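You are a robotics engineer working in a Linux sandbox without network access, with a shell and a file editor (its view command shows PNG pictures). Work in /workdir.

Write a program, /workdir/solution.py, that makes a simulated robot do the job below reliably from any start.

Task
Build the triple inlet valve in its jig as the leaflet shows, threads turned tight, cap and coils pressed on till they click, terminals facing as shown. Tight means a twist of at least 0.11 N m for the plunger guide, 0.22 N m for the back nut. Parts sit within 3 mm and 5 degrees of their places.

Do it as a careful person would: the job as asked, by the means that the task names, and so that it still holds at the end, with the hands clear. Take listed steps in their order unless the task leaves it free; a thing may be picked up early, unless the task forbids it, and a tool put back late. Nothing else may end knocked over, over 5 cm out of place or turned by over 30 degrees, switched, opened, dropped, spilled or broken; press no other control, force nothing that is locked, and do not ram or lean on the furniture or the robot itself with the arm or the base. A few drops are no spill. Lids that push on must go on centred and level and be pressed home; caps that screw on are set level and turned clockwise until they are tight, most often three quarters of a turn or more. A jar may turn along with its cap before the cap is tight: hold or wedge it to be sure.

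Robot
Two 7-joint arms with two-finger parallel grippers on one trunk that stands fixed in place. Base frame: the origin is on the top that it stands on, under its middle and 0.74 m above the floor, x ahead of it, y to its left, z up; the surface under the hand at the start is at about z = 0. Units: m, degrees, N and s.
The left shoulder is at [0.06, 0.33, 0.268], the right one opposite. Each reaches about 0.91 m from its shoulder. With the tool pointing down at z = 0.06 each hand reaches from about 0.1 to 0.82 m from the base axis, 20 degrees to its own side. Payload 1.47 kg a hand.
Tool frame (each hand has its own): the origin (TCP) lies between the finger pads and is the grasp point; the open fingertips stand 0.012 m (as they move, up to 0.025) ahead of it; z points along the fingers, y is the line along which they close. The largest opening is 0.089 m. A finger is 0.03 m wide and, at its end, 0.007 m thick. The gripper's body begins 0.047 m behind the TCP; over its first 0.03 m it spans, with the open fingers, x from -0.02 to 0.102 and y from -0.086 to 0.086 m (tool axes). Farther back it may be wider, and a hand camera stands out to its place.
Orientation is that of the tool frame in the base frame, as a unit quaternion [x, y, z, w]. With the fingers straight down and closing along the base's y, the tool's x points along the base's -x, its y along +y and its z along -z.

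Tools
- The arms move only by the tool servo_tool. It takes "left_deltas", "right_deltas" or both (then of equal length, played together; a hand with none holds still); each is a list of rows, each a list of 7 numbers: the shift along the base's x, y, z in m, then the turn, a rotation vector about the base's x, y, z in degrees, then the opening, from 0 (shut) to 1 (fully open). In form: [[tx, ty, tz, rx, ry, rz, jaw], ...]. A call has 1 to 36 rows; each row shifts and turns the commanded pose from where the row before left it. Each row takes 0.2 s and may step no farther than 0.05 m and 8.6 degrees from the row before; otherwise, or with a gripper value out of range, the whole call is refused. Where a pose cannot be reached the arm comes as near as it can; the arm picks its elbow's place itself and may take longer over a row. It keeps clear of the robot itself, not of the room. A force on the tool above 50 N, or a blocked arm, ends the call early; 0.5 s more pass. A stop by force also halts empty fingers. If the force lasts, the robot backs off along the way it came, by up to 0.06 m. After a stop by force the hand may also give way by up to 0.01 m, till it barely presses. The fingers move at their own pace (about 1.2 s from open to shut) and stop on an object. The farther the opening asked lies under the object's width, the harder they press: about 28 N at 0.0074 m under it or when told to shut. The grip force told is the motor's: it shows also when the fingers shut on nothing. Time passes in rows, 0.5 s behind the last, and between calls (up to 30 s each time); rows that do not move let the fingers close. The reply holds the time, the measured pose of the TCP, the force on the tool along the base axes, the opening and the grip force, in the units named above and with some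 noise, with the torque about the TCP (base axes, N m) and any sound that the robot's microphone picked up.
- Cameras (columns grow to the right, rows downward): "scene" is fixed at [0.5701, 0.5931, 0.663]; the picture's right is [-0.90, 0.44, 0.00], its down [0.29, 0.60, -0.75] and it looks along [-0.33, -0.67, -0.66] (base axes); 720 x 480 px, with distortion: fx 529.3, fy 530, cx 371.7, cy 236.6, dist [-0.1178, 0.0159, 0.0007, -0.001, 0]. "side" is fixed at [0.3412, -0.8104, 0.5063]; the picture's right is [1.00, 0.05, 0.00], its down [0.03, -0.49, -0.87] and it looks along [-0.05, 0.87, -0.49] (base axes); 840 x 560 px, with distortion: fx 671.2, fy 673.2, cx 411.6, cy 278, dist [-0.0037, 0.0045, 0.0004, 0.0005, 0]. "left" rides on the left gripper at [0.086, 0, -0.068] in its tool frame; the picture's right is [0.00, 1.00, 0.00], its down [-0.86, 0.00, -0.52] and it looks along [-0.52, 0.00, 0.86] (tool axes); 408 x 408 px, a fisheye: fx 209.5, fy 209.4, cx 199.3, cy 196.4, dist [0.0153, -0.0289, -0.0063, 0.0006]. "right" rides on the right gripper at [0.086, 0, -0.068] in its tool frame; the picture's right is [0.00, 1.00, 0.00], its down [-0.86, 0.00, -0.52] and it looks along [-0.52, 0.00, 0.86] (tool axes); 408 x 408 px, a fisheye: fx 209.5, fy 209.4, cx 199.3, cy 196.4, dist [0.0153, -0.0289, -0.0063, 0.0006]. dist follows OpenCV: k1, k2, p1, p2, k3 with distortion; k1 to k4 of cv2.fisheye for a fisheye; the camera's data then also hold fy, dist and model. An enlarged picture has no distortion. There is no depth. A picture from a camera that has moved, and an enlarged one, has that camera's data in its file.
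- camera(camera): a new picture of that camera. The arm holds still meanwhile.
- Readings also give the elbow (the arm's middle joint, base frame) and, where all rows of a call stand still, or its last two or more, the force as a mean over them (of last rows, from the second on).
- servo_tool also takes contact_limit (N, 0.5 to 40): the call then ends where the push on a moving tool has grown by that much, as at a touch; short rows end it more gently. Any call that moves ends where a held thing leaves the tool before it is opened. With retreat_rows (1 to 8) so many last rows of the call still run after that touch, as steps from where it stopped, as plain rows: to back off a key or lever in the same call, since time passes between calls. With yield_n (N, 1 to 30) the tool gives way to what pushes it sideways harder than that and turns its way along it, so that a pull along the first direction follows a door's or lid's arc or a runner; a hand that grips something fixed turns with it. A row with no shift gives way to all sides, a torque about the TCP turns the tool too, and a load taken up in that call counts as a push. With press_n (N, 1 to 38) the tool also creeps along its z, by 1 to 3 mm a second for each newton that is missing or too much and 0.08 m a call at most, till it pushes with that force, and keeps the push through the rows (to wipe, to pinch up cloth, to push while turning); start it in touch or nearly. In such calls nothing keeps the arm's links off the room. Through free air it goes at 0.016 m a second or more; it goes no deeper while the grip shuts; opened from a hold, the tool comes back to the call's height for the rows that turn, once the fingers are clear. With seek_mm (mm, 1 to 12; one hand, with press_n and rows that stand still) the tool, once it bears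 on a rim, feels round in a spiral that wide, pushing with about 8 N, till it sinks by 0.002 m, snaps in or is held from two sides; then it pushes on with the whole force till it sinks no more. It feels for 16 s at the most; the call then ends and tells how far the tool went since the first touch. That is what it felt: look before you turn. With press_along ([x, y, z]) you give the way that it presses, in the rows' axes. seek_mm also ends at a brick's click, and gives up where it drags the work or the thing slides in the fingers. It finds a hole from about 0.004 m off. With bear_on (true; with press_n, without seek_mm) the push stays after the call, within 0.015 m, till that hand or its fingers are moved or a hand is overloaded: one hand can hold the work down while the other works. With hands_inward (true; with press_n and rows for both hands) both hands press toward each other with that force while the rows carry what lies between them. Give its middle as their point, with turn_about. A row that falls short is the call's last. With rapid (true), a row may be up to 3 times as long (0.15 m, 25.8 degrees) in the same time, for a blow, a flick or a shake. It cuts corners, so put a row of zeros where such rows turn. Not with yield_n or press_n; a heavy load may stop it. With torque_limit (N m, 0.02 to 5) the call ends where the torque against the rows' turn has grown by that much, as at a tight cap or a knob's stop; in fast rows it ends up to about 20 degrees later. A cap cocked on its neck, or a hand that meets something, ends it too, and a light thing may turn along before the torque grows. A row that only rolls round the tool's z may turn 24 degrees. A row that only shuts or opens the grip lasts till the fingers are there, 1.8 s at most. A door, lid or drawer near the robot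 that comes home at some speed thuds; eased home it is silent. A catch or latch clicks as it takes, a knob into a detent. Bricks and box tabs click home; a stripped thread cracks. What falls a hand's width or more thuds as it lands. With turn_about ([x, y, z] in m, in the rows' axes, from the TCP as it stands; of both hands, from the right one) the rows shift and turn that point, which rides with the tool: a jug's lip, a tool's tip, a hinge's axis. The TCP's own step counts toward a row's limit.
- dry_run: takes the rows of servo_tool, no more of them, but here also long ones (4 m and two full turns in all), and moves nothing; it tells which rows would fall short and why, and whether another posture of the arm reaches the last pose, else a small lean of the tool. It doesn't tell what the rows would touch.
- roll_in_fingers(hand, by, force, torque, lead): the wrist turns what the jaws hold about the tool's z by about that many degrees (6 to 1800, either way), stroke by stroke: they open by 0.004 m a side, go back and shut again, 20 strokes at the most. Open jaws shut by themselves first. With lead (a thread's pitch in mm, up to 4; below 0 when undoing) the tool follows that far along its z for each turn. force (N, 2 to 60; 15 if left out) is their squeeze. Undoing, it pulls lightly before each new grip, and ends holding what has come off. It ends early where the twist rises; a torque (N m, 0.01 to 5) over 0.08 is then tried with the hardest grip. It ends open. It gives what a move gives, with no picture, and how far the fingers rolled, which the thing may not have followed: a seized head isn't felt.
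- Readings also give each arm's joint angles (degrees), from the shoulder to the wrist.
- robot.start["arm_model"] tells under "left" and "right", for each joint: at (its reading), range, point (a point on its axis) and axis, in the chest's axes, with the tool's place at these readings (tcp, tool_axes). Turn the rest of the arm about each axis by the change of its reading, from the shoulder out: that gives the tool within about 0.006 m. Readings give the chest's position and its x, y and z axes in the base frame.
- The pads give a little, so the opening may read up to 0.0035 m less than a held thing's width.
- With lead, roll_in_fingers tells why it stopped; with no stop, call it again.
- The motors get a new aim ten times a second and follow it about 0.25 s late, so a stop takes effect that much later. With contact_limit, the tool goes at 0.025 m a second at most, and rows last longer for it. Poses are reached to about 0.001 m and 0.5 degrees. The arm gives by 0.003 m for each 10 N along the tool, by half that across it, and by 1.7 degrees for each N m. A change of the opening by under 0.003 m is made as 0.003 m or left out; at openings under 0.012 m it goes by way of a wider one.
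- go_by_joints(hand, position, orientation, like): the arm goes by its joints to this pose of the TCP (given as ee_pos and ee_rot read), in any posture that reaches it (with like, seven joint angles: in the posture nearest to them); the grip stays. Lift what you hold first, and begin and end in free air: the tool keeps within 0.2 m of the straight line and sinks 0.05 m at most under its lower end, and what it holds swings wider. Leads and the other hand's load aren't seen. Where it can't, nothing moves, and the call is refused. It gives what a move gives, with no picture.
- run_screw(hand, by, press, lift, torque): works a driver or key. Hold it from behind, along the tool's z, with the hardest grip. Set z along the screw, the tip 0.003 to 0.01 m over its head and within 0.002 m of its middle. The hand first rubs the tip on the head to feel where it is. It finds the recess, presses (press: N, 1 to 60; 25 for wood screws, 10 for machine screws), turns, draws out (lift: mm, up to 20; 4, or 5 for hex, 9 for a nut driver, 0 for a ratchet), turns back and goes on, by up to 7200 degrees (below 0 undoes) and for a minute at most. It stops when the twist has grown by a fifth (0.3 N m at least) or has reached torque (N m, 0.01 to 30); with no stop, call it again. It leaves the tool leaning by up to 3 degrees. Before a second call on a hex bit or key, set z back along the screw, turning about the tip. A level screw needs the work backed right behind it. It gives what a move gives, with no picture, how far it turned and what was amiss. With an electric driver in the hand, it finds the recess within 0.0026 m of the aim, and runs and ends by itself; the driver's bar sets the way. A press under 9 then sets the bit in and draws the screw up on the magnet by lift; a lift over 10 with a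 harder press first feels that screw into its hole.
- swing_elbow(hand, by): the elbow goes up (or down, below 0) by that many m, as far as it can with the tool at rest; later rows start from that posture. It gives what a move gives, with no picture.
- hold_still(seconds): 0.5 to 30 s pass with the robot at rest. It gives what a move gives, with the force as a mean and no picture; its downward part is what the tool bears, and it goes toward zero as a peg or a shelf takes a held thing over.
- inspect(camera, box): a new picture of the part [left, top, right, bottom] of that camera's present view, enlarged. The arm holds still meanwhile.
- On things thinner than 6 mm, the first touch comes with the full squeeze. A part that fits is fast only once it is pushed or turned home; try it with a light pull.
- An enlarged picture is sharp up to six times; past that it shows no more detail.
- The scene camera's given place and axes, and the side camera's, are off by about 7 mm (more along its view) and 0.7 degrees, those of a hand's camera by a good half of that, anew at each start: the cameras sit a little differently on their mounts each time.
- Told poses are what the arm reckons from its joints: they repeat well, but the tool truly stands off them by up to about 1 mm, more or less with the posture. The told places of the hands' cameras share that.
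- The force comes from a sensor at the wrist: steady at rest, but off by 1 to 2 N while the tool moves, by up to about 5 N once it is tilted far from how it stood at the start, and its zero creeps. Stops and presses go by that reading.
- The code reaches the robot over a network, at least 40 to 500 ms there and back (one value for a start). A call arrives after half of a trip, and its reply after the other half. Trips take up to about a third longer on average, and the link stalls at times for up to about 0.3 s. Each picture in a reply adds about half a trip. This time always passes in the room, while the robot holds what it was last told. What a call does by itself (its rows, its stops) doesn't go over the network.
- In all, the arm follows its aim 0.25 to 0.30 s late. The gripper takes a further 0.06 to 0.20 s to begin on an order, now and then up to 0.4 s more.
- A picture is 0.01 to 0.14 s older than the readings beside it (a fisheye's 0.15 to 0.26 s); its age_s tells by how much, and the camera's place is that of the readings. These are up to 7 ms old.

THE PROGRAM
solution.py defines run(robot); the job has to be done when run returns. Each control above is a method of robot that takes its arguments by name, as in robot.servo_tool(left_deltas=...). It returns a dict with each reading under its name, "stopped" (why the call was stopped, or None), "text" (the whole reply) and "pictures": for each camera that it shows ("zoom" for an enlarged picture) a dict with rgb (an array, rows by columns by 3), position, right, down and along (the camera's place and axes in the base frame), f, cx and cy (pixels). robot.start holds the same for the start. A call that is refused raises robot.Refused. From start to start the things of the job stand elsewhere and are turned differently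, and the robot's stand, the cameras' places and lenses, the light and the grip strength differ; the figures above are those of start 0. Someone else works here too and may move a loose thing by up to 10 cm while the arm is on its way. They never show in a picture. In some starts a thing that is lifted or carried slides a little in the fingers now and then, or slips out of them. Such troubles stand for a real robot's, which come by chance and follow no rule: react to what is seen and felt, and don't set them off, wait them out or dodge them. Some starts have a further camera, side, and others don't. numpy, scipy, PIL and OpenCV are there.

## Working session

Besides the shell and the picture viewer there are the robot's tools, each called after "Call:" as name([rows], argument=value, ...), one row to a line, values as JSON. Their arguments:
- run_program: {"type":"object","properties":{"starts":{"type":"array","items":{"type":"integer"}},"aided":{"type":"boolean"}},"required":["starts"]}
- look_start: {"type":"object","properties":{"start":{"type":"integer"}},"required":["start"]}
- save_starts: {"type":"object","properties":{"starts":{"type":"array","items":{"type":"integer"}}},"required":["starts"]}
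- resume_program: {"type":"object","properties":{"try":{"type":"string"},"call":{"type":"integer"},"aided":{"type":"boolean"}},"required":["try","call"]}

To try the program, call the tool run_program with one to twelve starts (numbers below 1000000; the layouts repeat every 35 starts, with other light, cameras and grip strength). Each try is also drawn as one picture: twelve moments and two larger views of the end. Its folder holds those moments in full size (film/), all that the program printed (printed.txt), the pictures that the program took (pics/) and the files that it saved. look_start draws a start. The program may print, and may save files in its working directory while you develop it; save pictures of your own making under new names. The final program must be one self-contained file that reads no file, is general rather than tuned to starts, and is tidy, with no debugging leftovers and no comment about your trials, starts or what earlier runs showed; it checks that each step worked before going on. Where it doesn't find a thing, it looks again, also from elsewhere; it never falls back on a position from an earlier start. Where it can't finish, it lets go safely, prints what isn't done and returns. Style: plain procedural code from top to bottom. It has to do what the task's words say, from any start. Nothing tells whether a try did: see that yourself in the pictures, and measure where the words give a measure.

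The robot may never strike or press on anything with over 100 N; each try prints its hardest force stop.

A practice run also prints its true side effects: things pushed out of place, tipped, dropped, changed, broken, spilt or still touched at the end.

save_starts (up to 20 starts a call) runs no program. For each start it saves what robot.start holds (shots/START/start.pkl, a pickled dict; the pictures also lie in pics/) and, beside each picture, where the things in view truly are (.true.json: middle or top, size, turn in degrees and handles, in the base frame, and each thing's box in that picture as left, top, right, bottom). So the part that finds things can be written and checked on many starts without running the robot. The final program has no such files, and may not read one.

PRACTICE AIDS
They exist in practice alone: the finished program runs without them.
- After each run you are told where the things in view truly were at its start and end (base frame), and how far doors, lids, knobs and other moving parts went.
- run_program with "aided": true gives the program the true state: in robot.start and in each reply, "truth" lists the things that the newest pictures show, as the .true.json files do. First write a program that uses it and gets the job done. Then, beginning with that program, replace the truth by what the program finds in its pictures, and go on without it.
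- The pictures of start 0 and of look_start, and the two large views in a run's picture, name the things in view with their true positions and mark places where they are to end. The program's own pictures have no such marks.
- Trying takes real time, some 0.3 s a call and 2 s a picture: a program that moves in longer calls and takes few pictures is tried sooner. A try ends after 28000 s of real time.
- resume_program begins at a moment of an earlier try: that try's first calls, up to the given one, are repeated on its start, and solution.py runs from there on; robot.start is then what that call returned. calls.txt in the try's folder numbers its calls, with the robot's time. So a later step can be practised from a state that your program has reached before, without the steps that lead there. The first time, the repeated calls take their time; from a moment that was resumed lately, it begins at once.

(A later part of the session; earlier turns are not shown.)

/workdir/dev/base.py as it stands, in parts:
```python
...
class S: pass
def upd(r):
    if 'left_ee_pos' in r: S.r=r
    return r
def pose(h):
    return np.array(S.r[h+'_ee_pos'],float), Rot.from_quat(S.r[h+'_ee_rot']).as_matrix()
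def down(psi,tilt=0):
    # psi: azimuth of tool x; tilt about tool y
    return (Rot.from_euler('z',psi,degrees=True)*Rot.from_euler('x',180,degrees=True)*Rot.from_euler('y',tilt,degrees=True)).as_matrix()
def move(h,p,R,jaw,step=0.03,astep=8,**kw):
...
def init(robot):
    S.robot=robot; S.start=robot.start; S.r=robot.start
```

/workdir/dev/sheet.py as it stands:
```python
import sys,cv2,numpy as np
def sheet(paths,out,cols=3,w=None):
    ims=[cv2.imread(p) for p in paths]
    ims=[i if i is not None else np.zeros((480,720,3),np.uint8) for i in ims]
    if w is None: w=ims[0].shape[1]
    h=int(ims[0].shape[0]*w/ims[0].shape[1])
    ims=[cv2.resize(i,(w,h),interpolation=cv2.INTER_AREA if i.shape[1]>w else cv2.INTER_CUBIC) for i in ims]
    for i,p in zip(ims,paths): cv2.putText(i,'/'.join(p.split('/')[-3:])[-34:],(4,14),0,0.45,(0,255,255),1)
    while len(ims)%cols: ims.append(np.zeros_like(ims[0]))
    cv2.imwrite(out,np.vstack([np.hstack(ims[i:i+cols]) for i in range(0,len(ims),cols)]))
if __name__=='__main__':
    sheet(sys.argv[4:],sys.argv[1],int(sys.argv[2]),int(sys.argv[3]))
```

View /workdir/dev/a.png

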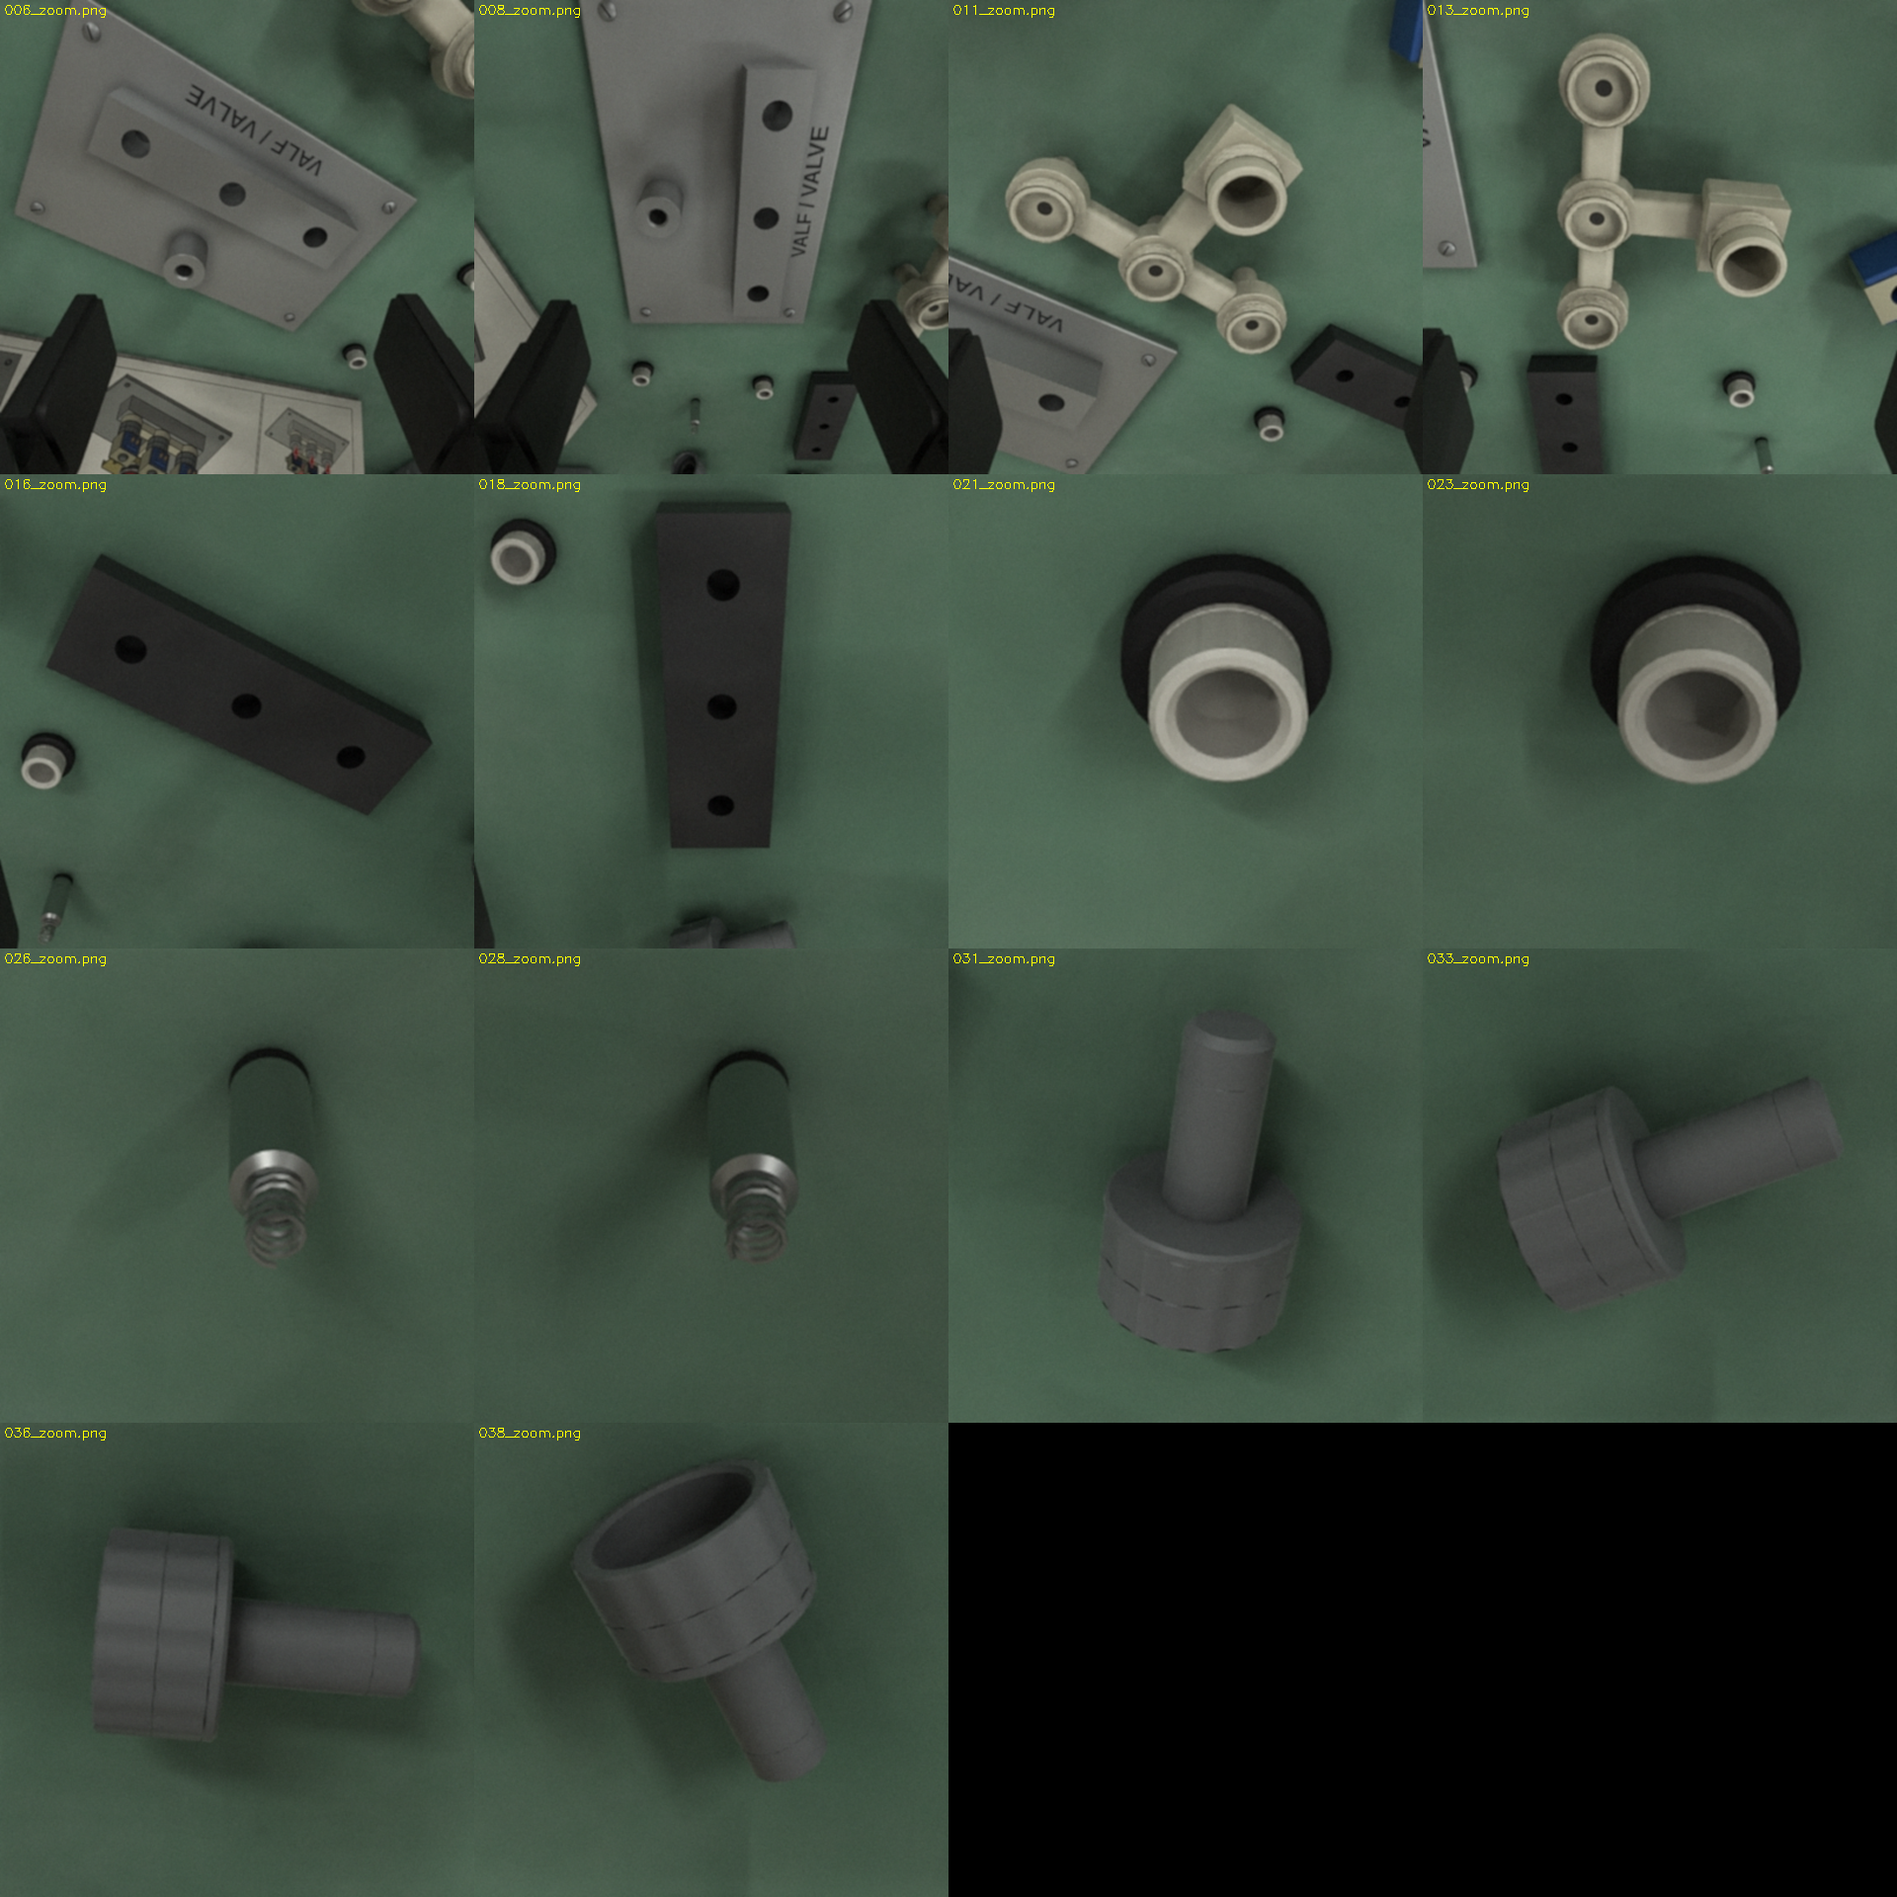

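View /workdir/dev/b.png

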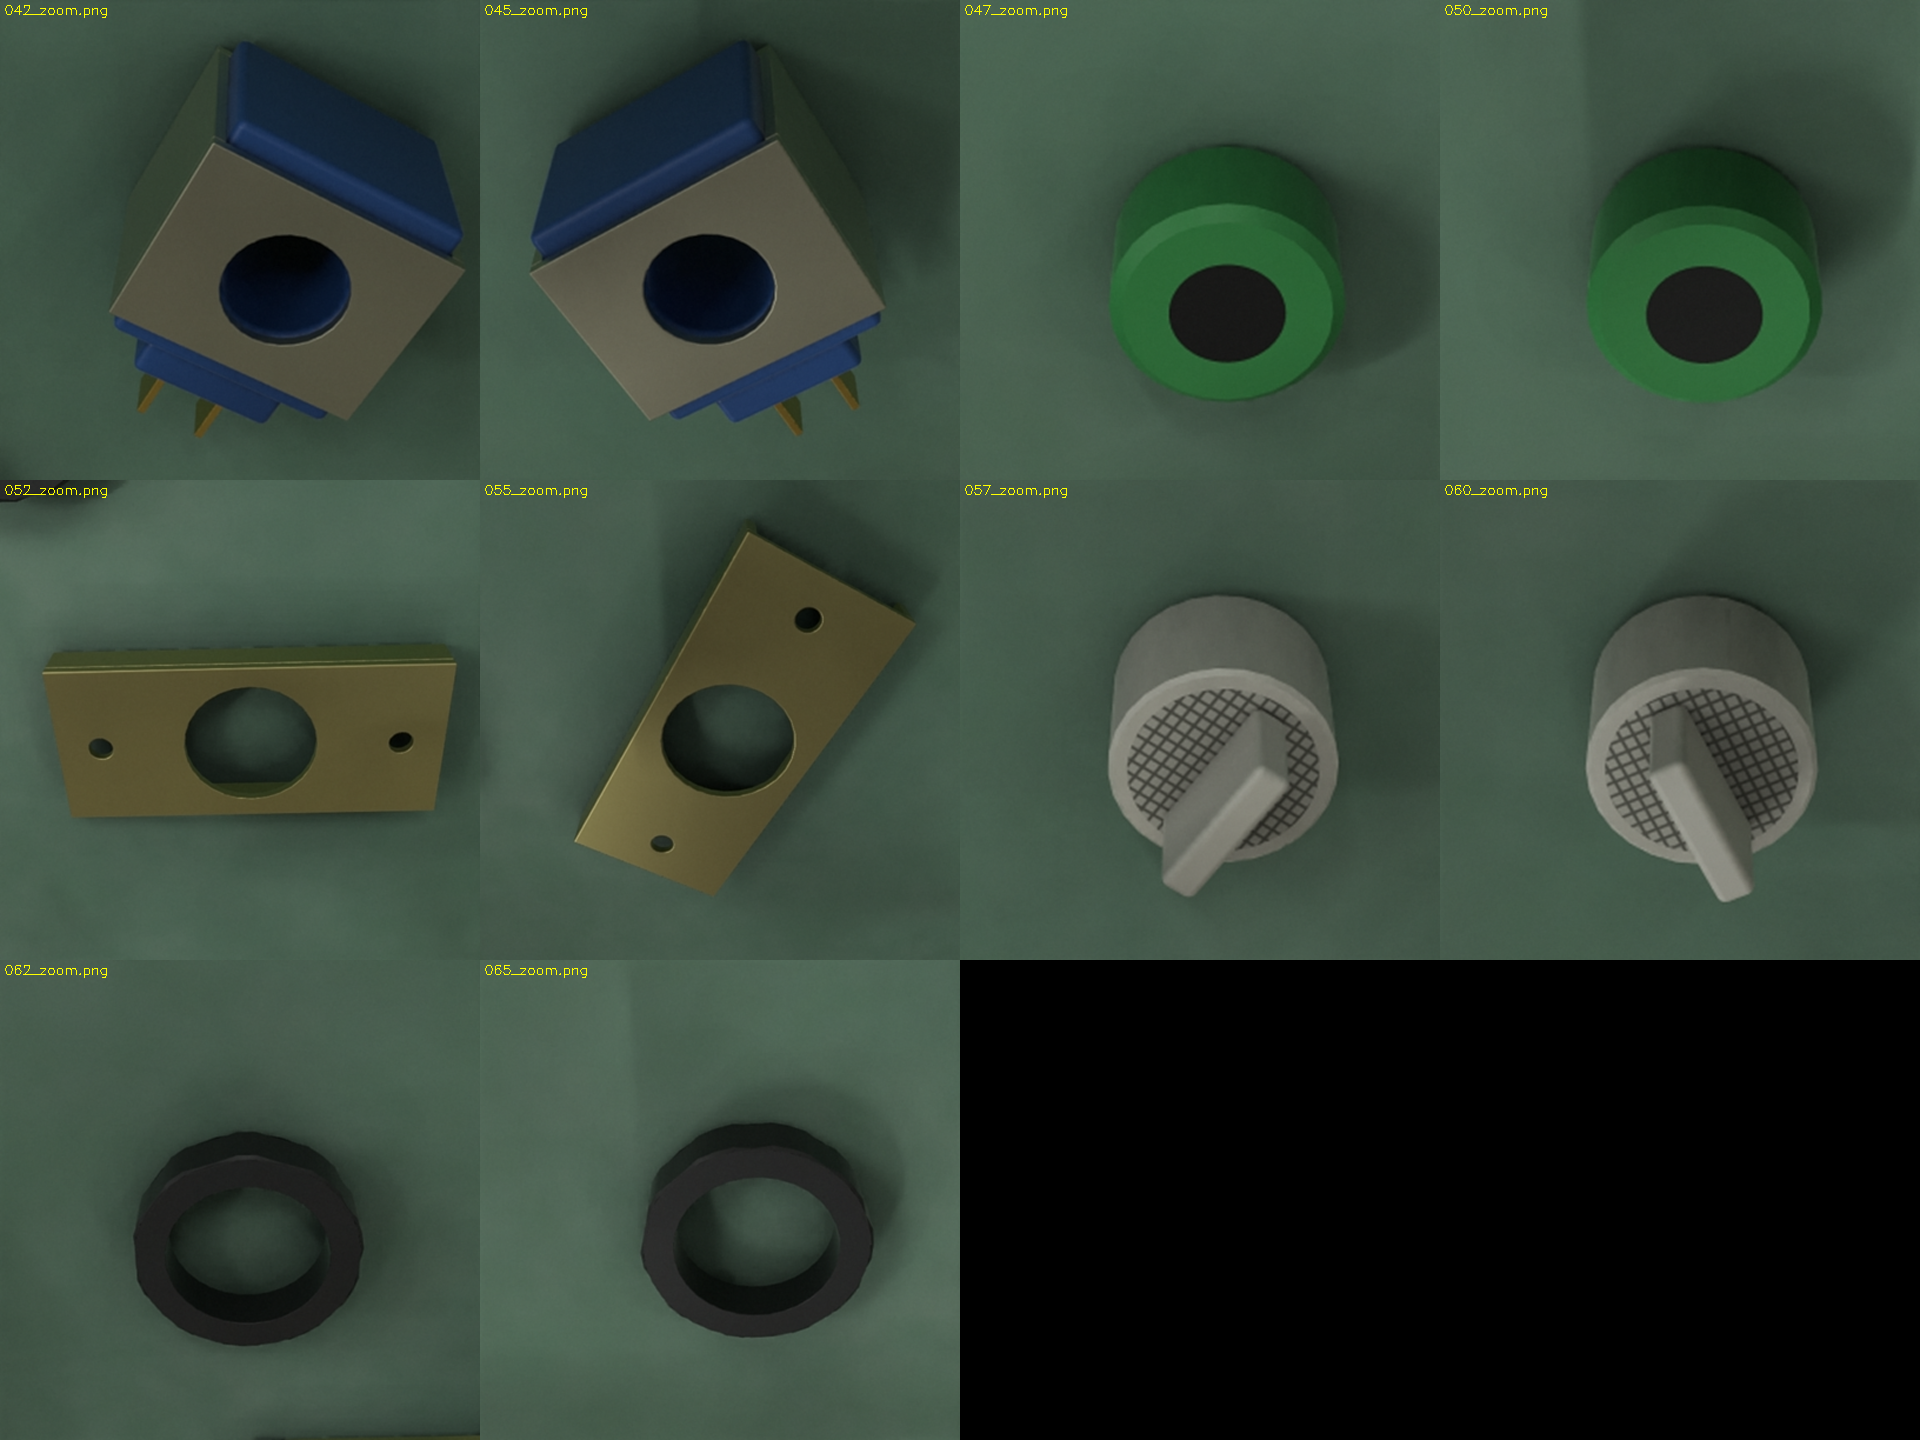

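```bash
cd /workdir; cat > dev/truth.py <<'E'
import json,glob
def truth(s):
    th={}
    for f in glob.glob(f'/workdir/shots/{s%35}/pics/*.true.json'):
        for t in json.load(open(f))['things']:
            th[(t['name'],tuple(t['centre']))]=t
    return list(th.values())
E
python3 - <<'E'
import sys; sys.path.insert(0,'dev')
from truth import truth
import numpy as np, cv2
im=np.full((750,1200,3),255,np.uint8)
def px(x,y): return int(600-y*1200),int(700-x*1200)
cols={'body':(0,0,0),'diaphragm':(0,160,160),'plunger':(255,0,255),'bracket':(0,200,255),'limiter':(0,160,0),'filter':(150,150,150),'guide':(0,0,255),'coil':(255,0,0),'nut':(90,0,0)}
for x in np.arange(0,0.6,0.1): cv2.line(im,px(x,-.5),px(x,.5),(220,220,220)); cv2.putText(im,'%.1f'%x,px(x,.5),0,0.5,(0,0,0))
for y in np.arange(-.5,0.51,0.1): cv2.line(im,px(0,y),px(.6,y),(220,220,220)); cv2.putText(im,'%.1f'%y,px(-0.02,y),0,0.5,(0,0,0))
for y in (.33,-.33): cv2.circle(im,px(.06,y),int(.063*1200),(0,0,0))
for s in range(35):
    T=truth(s)
    for t in T:
        n=t['name'].split()[-1]; p=px(*t['centre'][:2]); cv2.circle(im,p,5,cols[n],-1)
        cv2.putText(im,str(s),(p[0]+5,p[1]),0,0.3,cols[n])
        if t['foot_top_z'][0]!=0 or t['tilt'] not in (0,90) or (n=='plunger' and t['tilt']): print(s,t)
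    P=np.array([t['centre'][:2] for t in T]); D=np.linalg.norm(P[:,None]-P[None],axis=2)+np.eye(len(P))
    i,j=np.unravel_index(D.argmin(),D.shape); print(s,round(D.min(),3),T[i]['name'],T[j]['name'],end=' | ')
for i,(n,c) in enumerate(cols.items()): cv2.putText(im,n,(50+i*120,20),0,0.6,c,2)
cv2.imwrite('dev/a.png',im)
E
python3 dev/sheet.py dev/b.png 2 900 shots/{12,30}/pics/000_{scene,side}.png
```

```text
0 0.045 valve plunger basket filter | 1 0.042 valve diaphragm valve plunger | 2 0.063 basket filter valve coil | 3 0.07 triple valve body valve diaphragm | 4 0.038 valve diaphragm valve plunger | 5 0.064 valve plunger valve diaphragm | 6 0.055 flow limiter basket filter | 7 0.06 flow limiter valve coil | 8 0.051 valve plunger valve plunger | 9 {'name': 'valve plunger', 'centre': [0.419, 0.046, 0.021], 'size': [0.008, 0.008, 0.03], 'yaw': 113.0, 'tilt': 0, 'foot_top_z': [0.006, 0.036]}
9 0.072 valve diaphragm plunger guide | 10 0.043 valve diaphragm basket filter | 11 0.068 valve plunger plunger guide | 12 {'name': 'valve plunger', 'centre': [0.299, -0.106, 0.004], 'size': [0.008, 0.008, 0.03], 'yaw': 92.0, 'tilt': 90, 'foot_top_z': [-0.001, 0.009], 'box': [165, 28, 174, 47]}
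12 0.049 flow limiter valve coil | 13 0.049 valve plunger plunger guide | 14 0.053 valve diaphragm valve plunger | 15 0.032 valve plunger valve diaphragm | 16 {'name': 'plunger guide', 'centre': [0.465, 0.024, 0.012], 'size': [0.031, 0.031, 0.047], 'yaw': 13.0, 'tilt': 106, 'foot_top_z': [-0.013, 0.038], 'box': [216, 130, 249, 154]}
16 0.063 valve diaphragm valve coil | 17 0.07 valve plunger valve diaphragm | 18 0.061 valve plunger valve plunger | 19 0.049 valve plunger valve diaphragm | 20 {'name': 'valve plunger', 'centre': [0.378, 0.067, 0.021], 'size': [0.008, 0.008, 0.03], 'yaw': -134.0, 'tilt': 0, 'foot_top_z': [0.006, 0.036], 'box': [20, 111, 31, 118]}
20 {'name': 'valve plunger', 'centre': [0.399, 0.139, 0.021], 'size': [0.008, 0.008, 0.03], 'yaw': -33.0, 'tilt': 0, 'foot_top_z': [0.006, 0.036], 'box': [41, 112, 52, 119]}
20 0.051 valve plunger flow limiter | 21 0.072 flow limiter valve coil | 22 {'name': 'valve plunger', 'centre': [0.385, -0.019, 0.021], 'size': [0.008, 0.008, 0.03], 'yaw': -99.0, 'tilt': 0, 'foot_top_z': [0.006, 0.036]}
22 0.047 valve diaphragm valve plunger | 23 {'name': 'valve plunger', 'centre': [0.354, 0.049, 0.021], 'size': [0.008, 0.008, 0.03], 'yaw': -80.0, 'tilt': 0, 'foot_top_z': [0.006, 0.036]}
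23 0.039 valve plunger flow limiter | 24 0.065 valve plunger valve plunger | 25 0.055 valve plunger valve diaphragm | 26 {'name': 'valve plunger', 'centre': [0.335, 0.178, 0.021], 'size': [0.008, 0.008, 0.03], 'yaw': -10.0, 'tilt': 0, 'foot_top_z': [0.006, 0.036]}
26 0.047 flow limiter basket filter | 27 {'name': 'valve plunger', 'centre': [0.324, 0.194, 0.021], 'size': [0.008, 0.008, 0.03], 'yaw': 176.0, 'tilt': 0, 'foot_top_z': [0.006, 0.036], 'box': [32, 91, 45, 101]}
27 {'name': 'valve plunger', 'centre': [0.343, 0.17, 0.021], 'size': [0.008, 0.008, 0.03], 'yaw': -92.0, 'tilt': 0, 'foot_top_z': [0.006, 0.036], 'box': [25, 104, 38, 113]}
27 0.031 valve plunger valve plunger | 28 0.056 valve plunger plunger guide | 29 0.066 valve diaphragm plunger guide | 30 {'name': 'valve plunger', 'centre': [0.308, 0.201, 0.004], 'size': [0.008, 0.008, 0.03], 'yaw': -170.0, 'tilt': 90, 'foot_top_z': [-0.001, 0.009], 'box': [165, 83, 181, 90]}
30 0.048 valve plunger valve diaphragm | 31 0.06 valve plunger valve diaphragm | 32 0.041 valve plunger valve diaphragm | 33 0.051 valve diaphragm valve coil | 34 0.059 valve diaphragm valve plunger | 
```

View /workdir/dev/a.png

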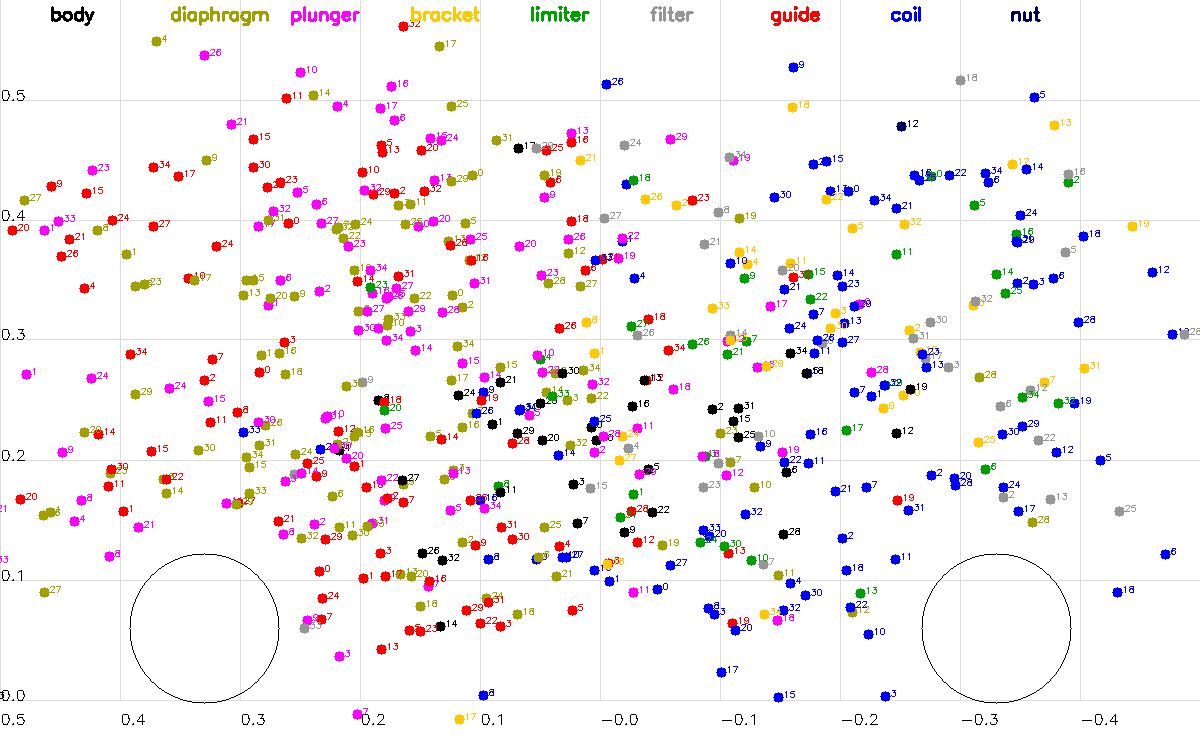

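View /workdir/dev/b.png

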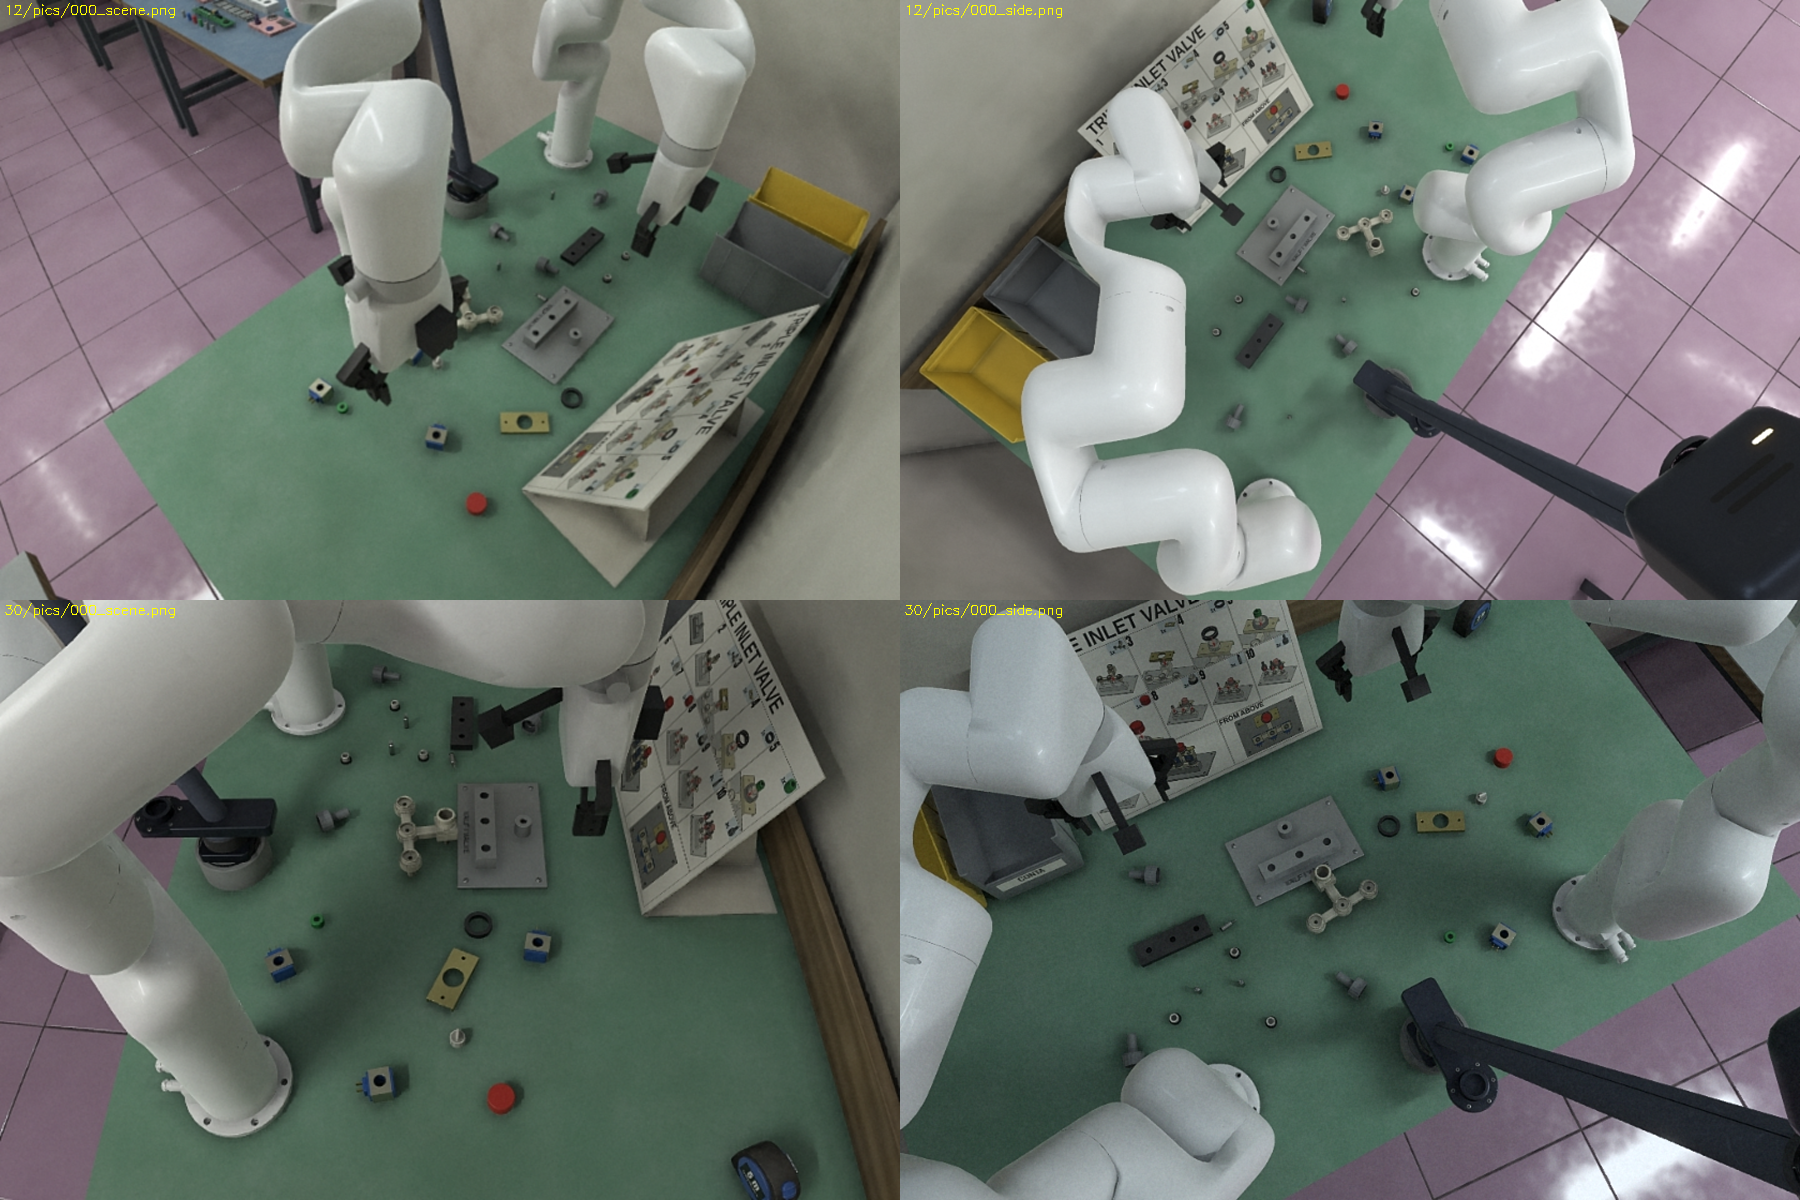

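```bash
cd /workdir; cat > dev/e2.py <<'E'
def pin_px(c,P):
    d=np.array(P)-np.array(c['position'])
    x,y,z=d@np.array(c['right']),d@np.array(c['down']),d@np.array(c['along'])
    return c['cx']+c['f']*x/z, c['cy']+c['f']*y/z, z
def zoomfix(cam,P,half):
    u,v,d=pin_px(S.start['pictures'][cam],P); w=half/d*S.start['pictures'][cam]['f']
    return S.robot.inspect(camera=cam,box=[float(u-w*1.5),float(v-w),float(u+w*1.5),float(v+w)])
def pr(h,tag):
    r=S.r; print(tag,r['time'],r[h+'_ee_pos'],r[h+'_ee_rot'],r[h+'_contact_force'],r[h+'_gripper_width'],r[h+'_gripper_force'],r[h+'_joint angles'],r['stopped'])
def run(robot):
    init(robot); t0=time.time(); h='right'
    move('left',[0.3,0.5,0.3],down(-170),1)
    c=S.start['pictures']['side']; a=np.array(c['along']); dn=np.array(c['down']); rt=np.array(c['right'])
    P=np.array(c['position'])+0.45*a+0.06*dn
    log=[]
    for x,jaws in ((-rt,[1]),(a,[1,0.5,0.3,0.12,0])):
        R=np.column_stack([x,np.cross(dn,x),dn])
        for j in jaws:
            move(h,P,R,j); pr(h,'a'); upd(robot.hold_still(seconds=1.0)); pr(h,'b')
            zoomfix('side',P-0.07*dn,0.125); zoomfix('side',P-0.015*dn,0.05)
            robot.camera(camera=h)
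            log.append([S.r[h+'_ee_pos'],S.r[h+'_ee_rot'],S.r[h+'_gripper_width']])
    json.dump(log,open('log.json','w'))
    move(h,[0.25,-0.45,0.15],down(180),1)
    move(h,[0.36,-0.42,0.05],down(180),1); pr(h,'c')
    for i in range(3):
        upd(robot.hold_still(seconds=0.5)); pr(h,'hold')
    for i in range(3):
        move(h,[0.36,-0.42,0.05],down(180),1); pr(h,'again')
    for j in (1,0.7,0.45,0.3,0.15,0):
        move(h,[0.36,-0.42,0.035],down(180),j); upd(robot.servo_tool(right_deltas=[[0,0,0,0,0,0,j]]*4)); pr(h,'j')
        r=upd(robot.servo_tool(right_deltas=[[0,0,-0.001,0,0,0,j]]*30,contact_limit=3)); pr(h,'touch')
        upd(robot.hold_still(seconds=0.5)); pr(h,'hold')
    print(r['text'])
    move(h,[0.36,-0.42,0.2],down(180),1)
    for tgt in ([0.2,0,0.03],[0.0,0,0.2],[0.08,0,0.03],[0.06,-0.2,0.03],[0.037,0.216,0.03],[0.107,0.234,0.03],[0.9,0,0.03]):
        p,R=pose(h)
        t=time.time()
        r=robot.dry_run(right_deltas=[[-0.1,0.3,0,0,0,-30,1],[*[float(v) for v in np.array([tgt[0],tgt[1],0.2])-p-[-0.1,0.3,0]],0,0,0,1],[0,0,tgt[2]-0.2,0,0,0,1]])
        print(tgt,time.time()-t,{k:v for k,v in r.items() if k!='truth'})
E
cat dev/base.py dev/e2.py > solution.py
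```

```text
(no output)
```

Call:
run_program(starts=[0], aided=true)

```text
start 0: the program ran to its end; ended at 96 s after 71 calls; force stops 0; side effects: none; picture: runs/006_start0/film.png
truly, at the start (base frame, m): triple valve body middle [0.227, 0.007, 0.031], turned 85.0 degrees; valve diaphragm middle [0.184, 0.13, 0.007], turned 35.0 degrees; valve plunger middle [0.166, 0.18, 0.015], turned 13.0 degrees; valve diaphragm middle [0.337, 0.123, 0.007], turned 153.0 degrees; valve plunger middle [0.395, 0.151, 0.015], turned 31.0 degrees; valve diaphragm middle [0.437, 0.106, 0.007], turned 100.0 degrees; valve plunger middle [0.33, -0.216, 0.015], turned -111.0 degrees; valve bracket middle [0.329, -0.311, 0.005], turned 62.0 degrees; flow limiter middle [0.436, -0.276, 0.006], turned -42.0 degrees; basket filter middle [0.297, -0.185, 0.012], turned -65.0 degrees; plunger guide middle [0.273, 0.284, 0.015], turned -157.0 degrees; valve coil middle [0.424, -0.207, 0.013], turned 31.0 degrees; plunger guide middle [0.107, 0.234, 0.015], turned -2.0 degrees; valve coil middle [0.117, 0.053, 0.013], turned -148.0 degrees; plunger guide middle [0.397, 0.26, 0.015], turned 114.0 degrees; valve coil middle [0.092, -0.048, 0.013], turned 93.0 degrees
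truly, at the end (base frame, m): triple valve body middle [0.227, 0.007, 0.031], turned 85.0 degrees; valve diaphragm middle [0.184, 0.13, 0.007], turned 35.0 degrees; valve plunger middle [0.166, 0.18, 0.015], turned 13.0 degrees; valve diaphragm middle [0.337, 0.123, 0.007], turned 153.0 degrees; valve plunger middle [0.395, 0.151, 0.015], turned 31.0 degrees; valve diaphragm middle [0.437, 0.106, 0.007], turned 100.0 degrees; valve plunger middle [0.33, -0.216, 0.015], turned -111.0 degrees; valve bracket middle [0.329, -0.311, 0.005], turned 62.0 degrees; flow limiter middle [0.436, -0.276, 0.006], turned -42.0 degrees; basket filter middle [0.297, -0.185, 0.012], turned -65.0 degrees; plunger guide middle [0.273, 0.284, 0.015], turned -157.0 degrees; valve coil middle [0.424, -0.207, 0.013], turned 31.0 degrees; plunger guide middle [0.107, 0.234, 0.015], turned -2.0 degrees; valve coil middle [0.117, 0.053, 0.013], turned -148.0 degrees; plunger guide middle [0.397, 0.26, 0.015], turned 114.0 degrees; valve coil middle [0.092, -0.048, 0.013], turned 93.0 degrees
] 0.42450904846191406 {'stopped': None, 'text': "right hand would fall short: row 2, 3 (row 2: the arm would meet the robot's body; short by 0.071 m and 0.0 degrees; no clear posture reaches the last pose from here; it does with the tool turned by [-8.0, 29.0, 0.0] degrees about the base axes)", 'right hand would fall short': "row 2, 3 (row 2: the arm would meet the robot's body; short by 0.071 m and 0.0 degrees; no clear posture reaches the last pose from here; it does with the tool turned by [-8.0, 29.0, 0.0] degrees about the base axes)", 'pictures': {}}
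[0.08, 0, 0.03] 0.19221735000610352 {'stopped': None, 'text': 'every row is in reach', 'every row is in reach': '', 'pictures': {}}
[0.06, -0.2, 0.03] 0.43048524856567383 {'stopped': None, 'text': "right hand would fall short: row 2, 3 (row 2: the arm would meet the robot's body; short by 0.026 m and 0.0 degrees; no clear posture reaches the last pose from here; it does with the tool turned by [-13.0, 8.0, 0.0] degrees about the base axes)", 'right hand would fall short': "row 2, 3 (row 2: the arm would meet the robot's body; short by 0.026 m and 0.0 degrees; no clear posture reaches the last pose from here; it does with the tool turned by [-13.0, 8.0, 0.0] degrees about the base axes)", 'pictures': {}}
[0.037, 0.216, 0.03] 0.602123498916626 {'stopped': None, 'text': 'right hand would fall short: row 2, 3 (row 2: the arm would meet the other arm; short by 0.084 m and 0.0 degrees; no clear posture reaches the last pose from here)', 'right hand would fall short': 'row 2, 3 (row 2: the arm would meet the other arm; short by 0.084 m and 0.0 degrees; no clear posture reaches the last pose from here)', 'pictures': {}}
[0.107, 0.234, 0.03] 0.5485897064208984 {'stopped': None, 'text': 'right hand would fall short: row 2, 3 (row 2: the arm would meet the other arm; short by 0.075 m and 0.0 degrees; no clear posture reaches the last pose from here)', 'right hand would fall short': 'row 2, 3 (row 2: the arm would meet the other arm; short by 0.075 m and 0.0 degrees; no clear posture reaches the last pose from here)', 'pictures': {}}
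[0.9, 0, 0.03] 0.5153388977050781 {'stopped': None, 'text': 'right hand would fall short: row 2, 3 (row 2: the arm is stretched; short by 0.208 m and 0.0 degrees; no clear posture reaches the last pose from here)', 'right hand would fall short': 'row 2, 3 (row 2: the arm is stretched; short by 0.208 m and 0.0 degrees; no clear posture reaches the last pose from here)', 'pictures': {}}
```

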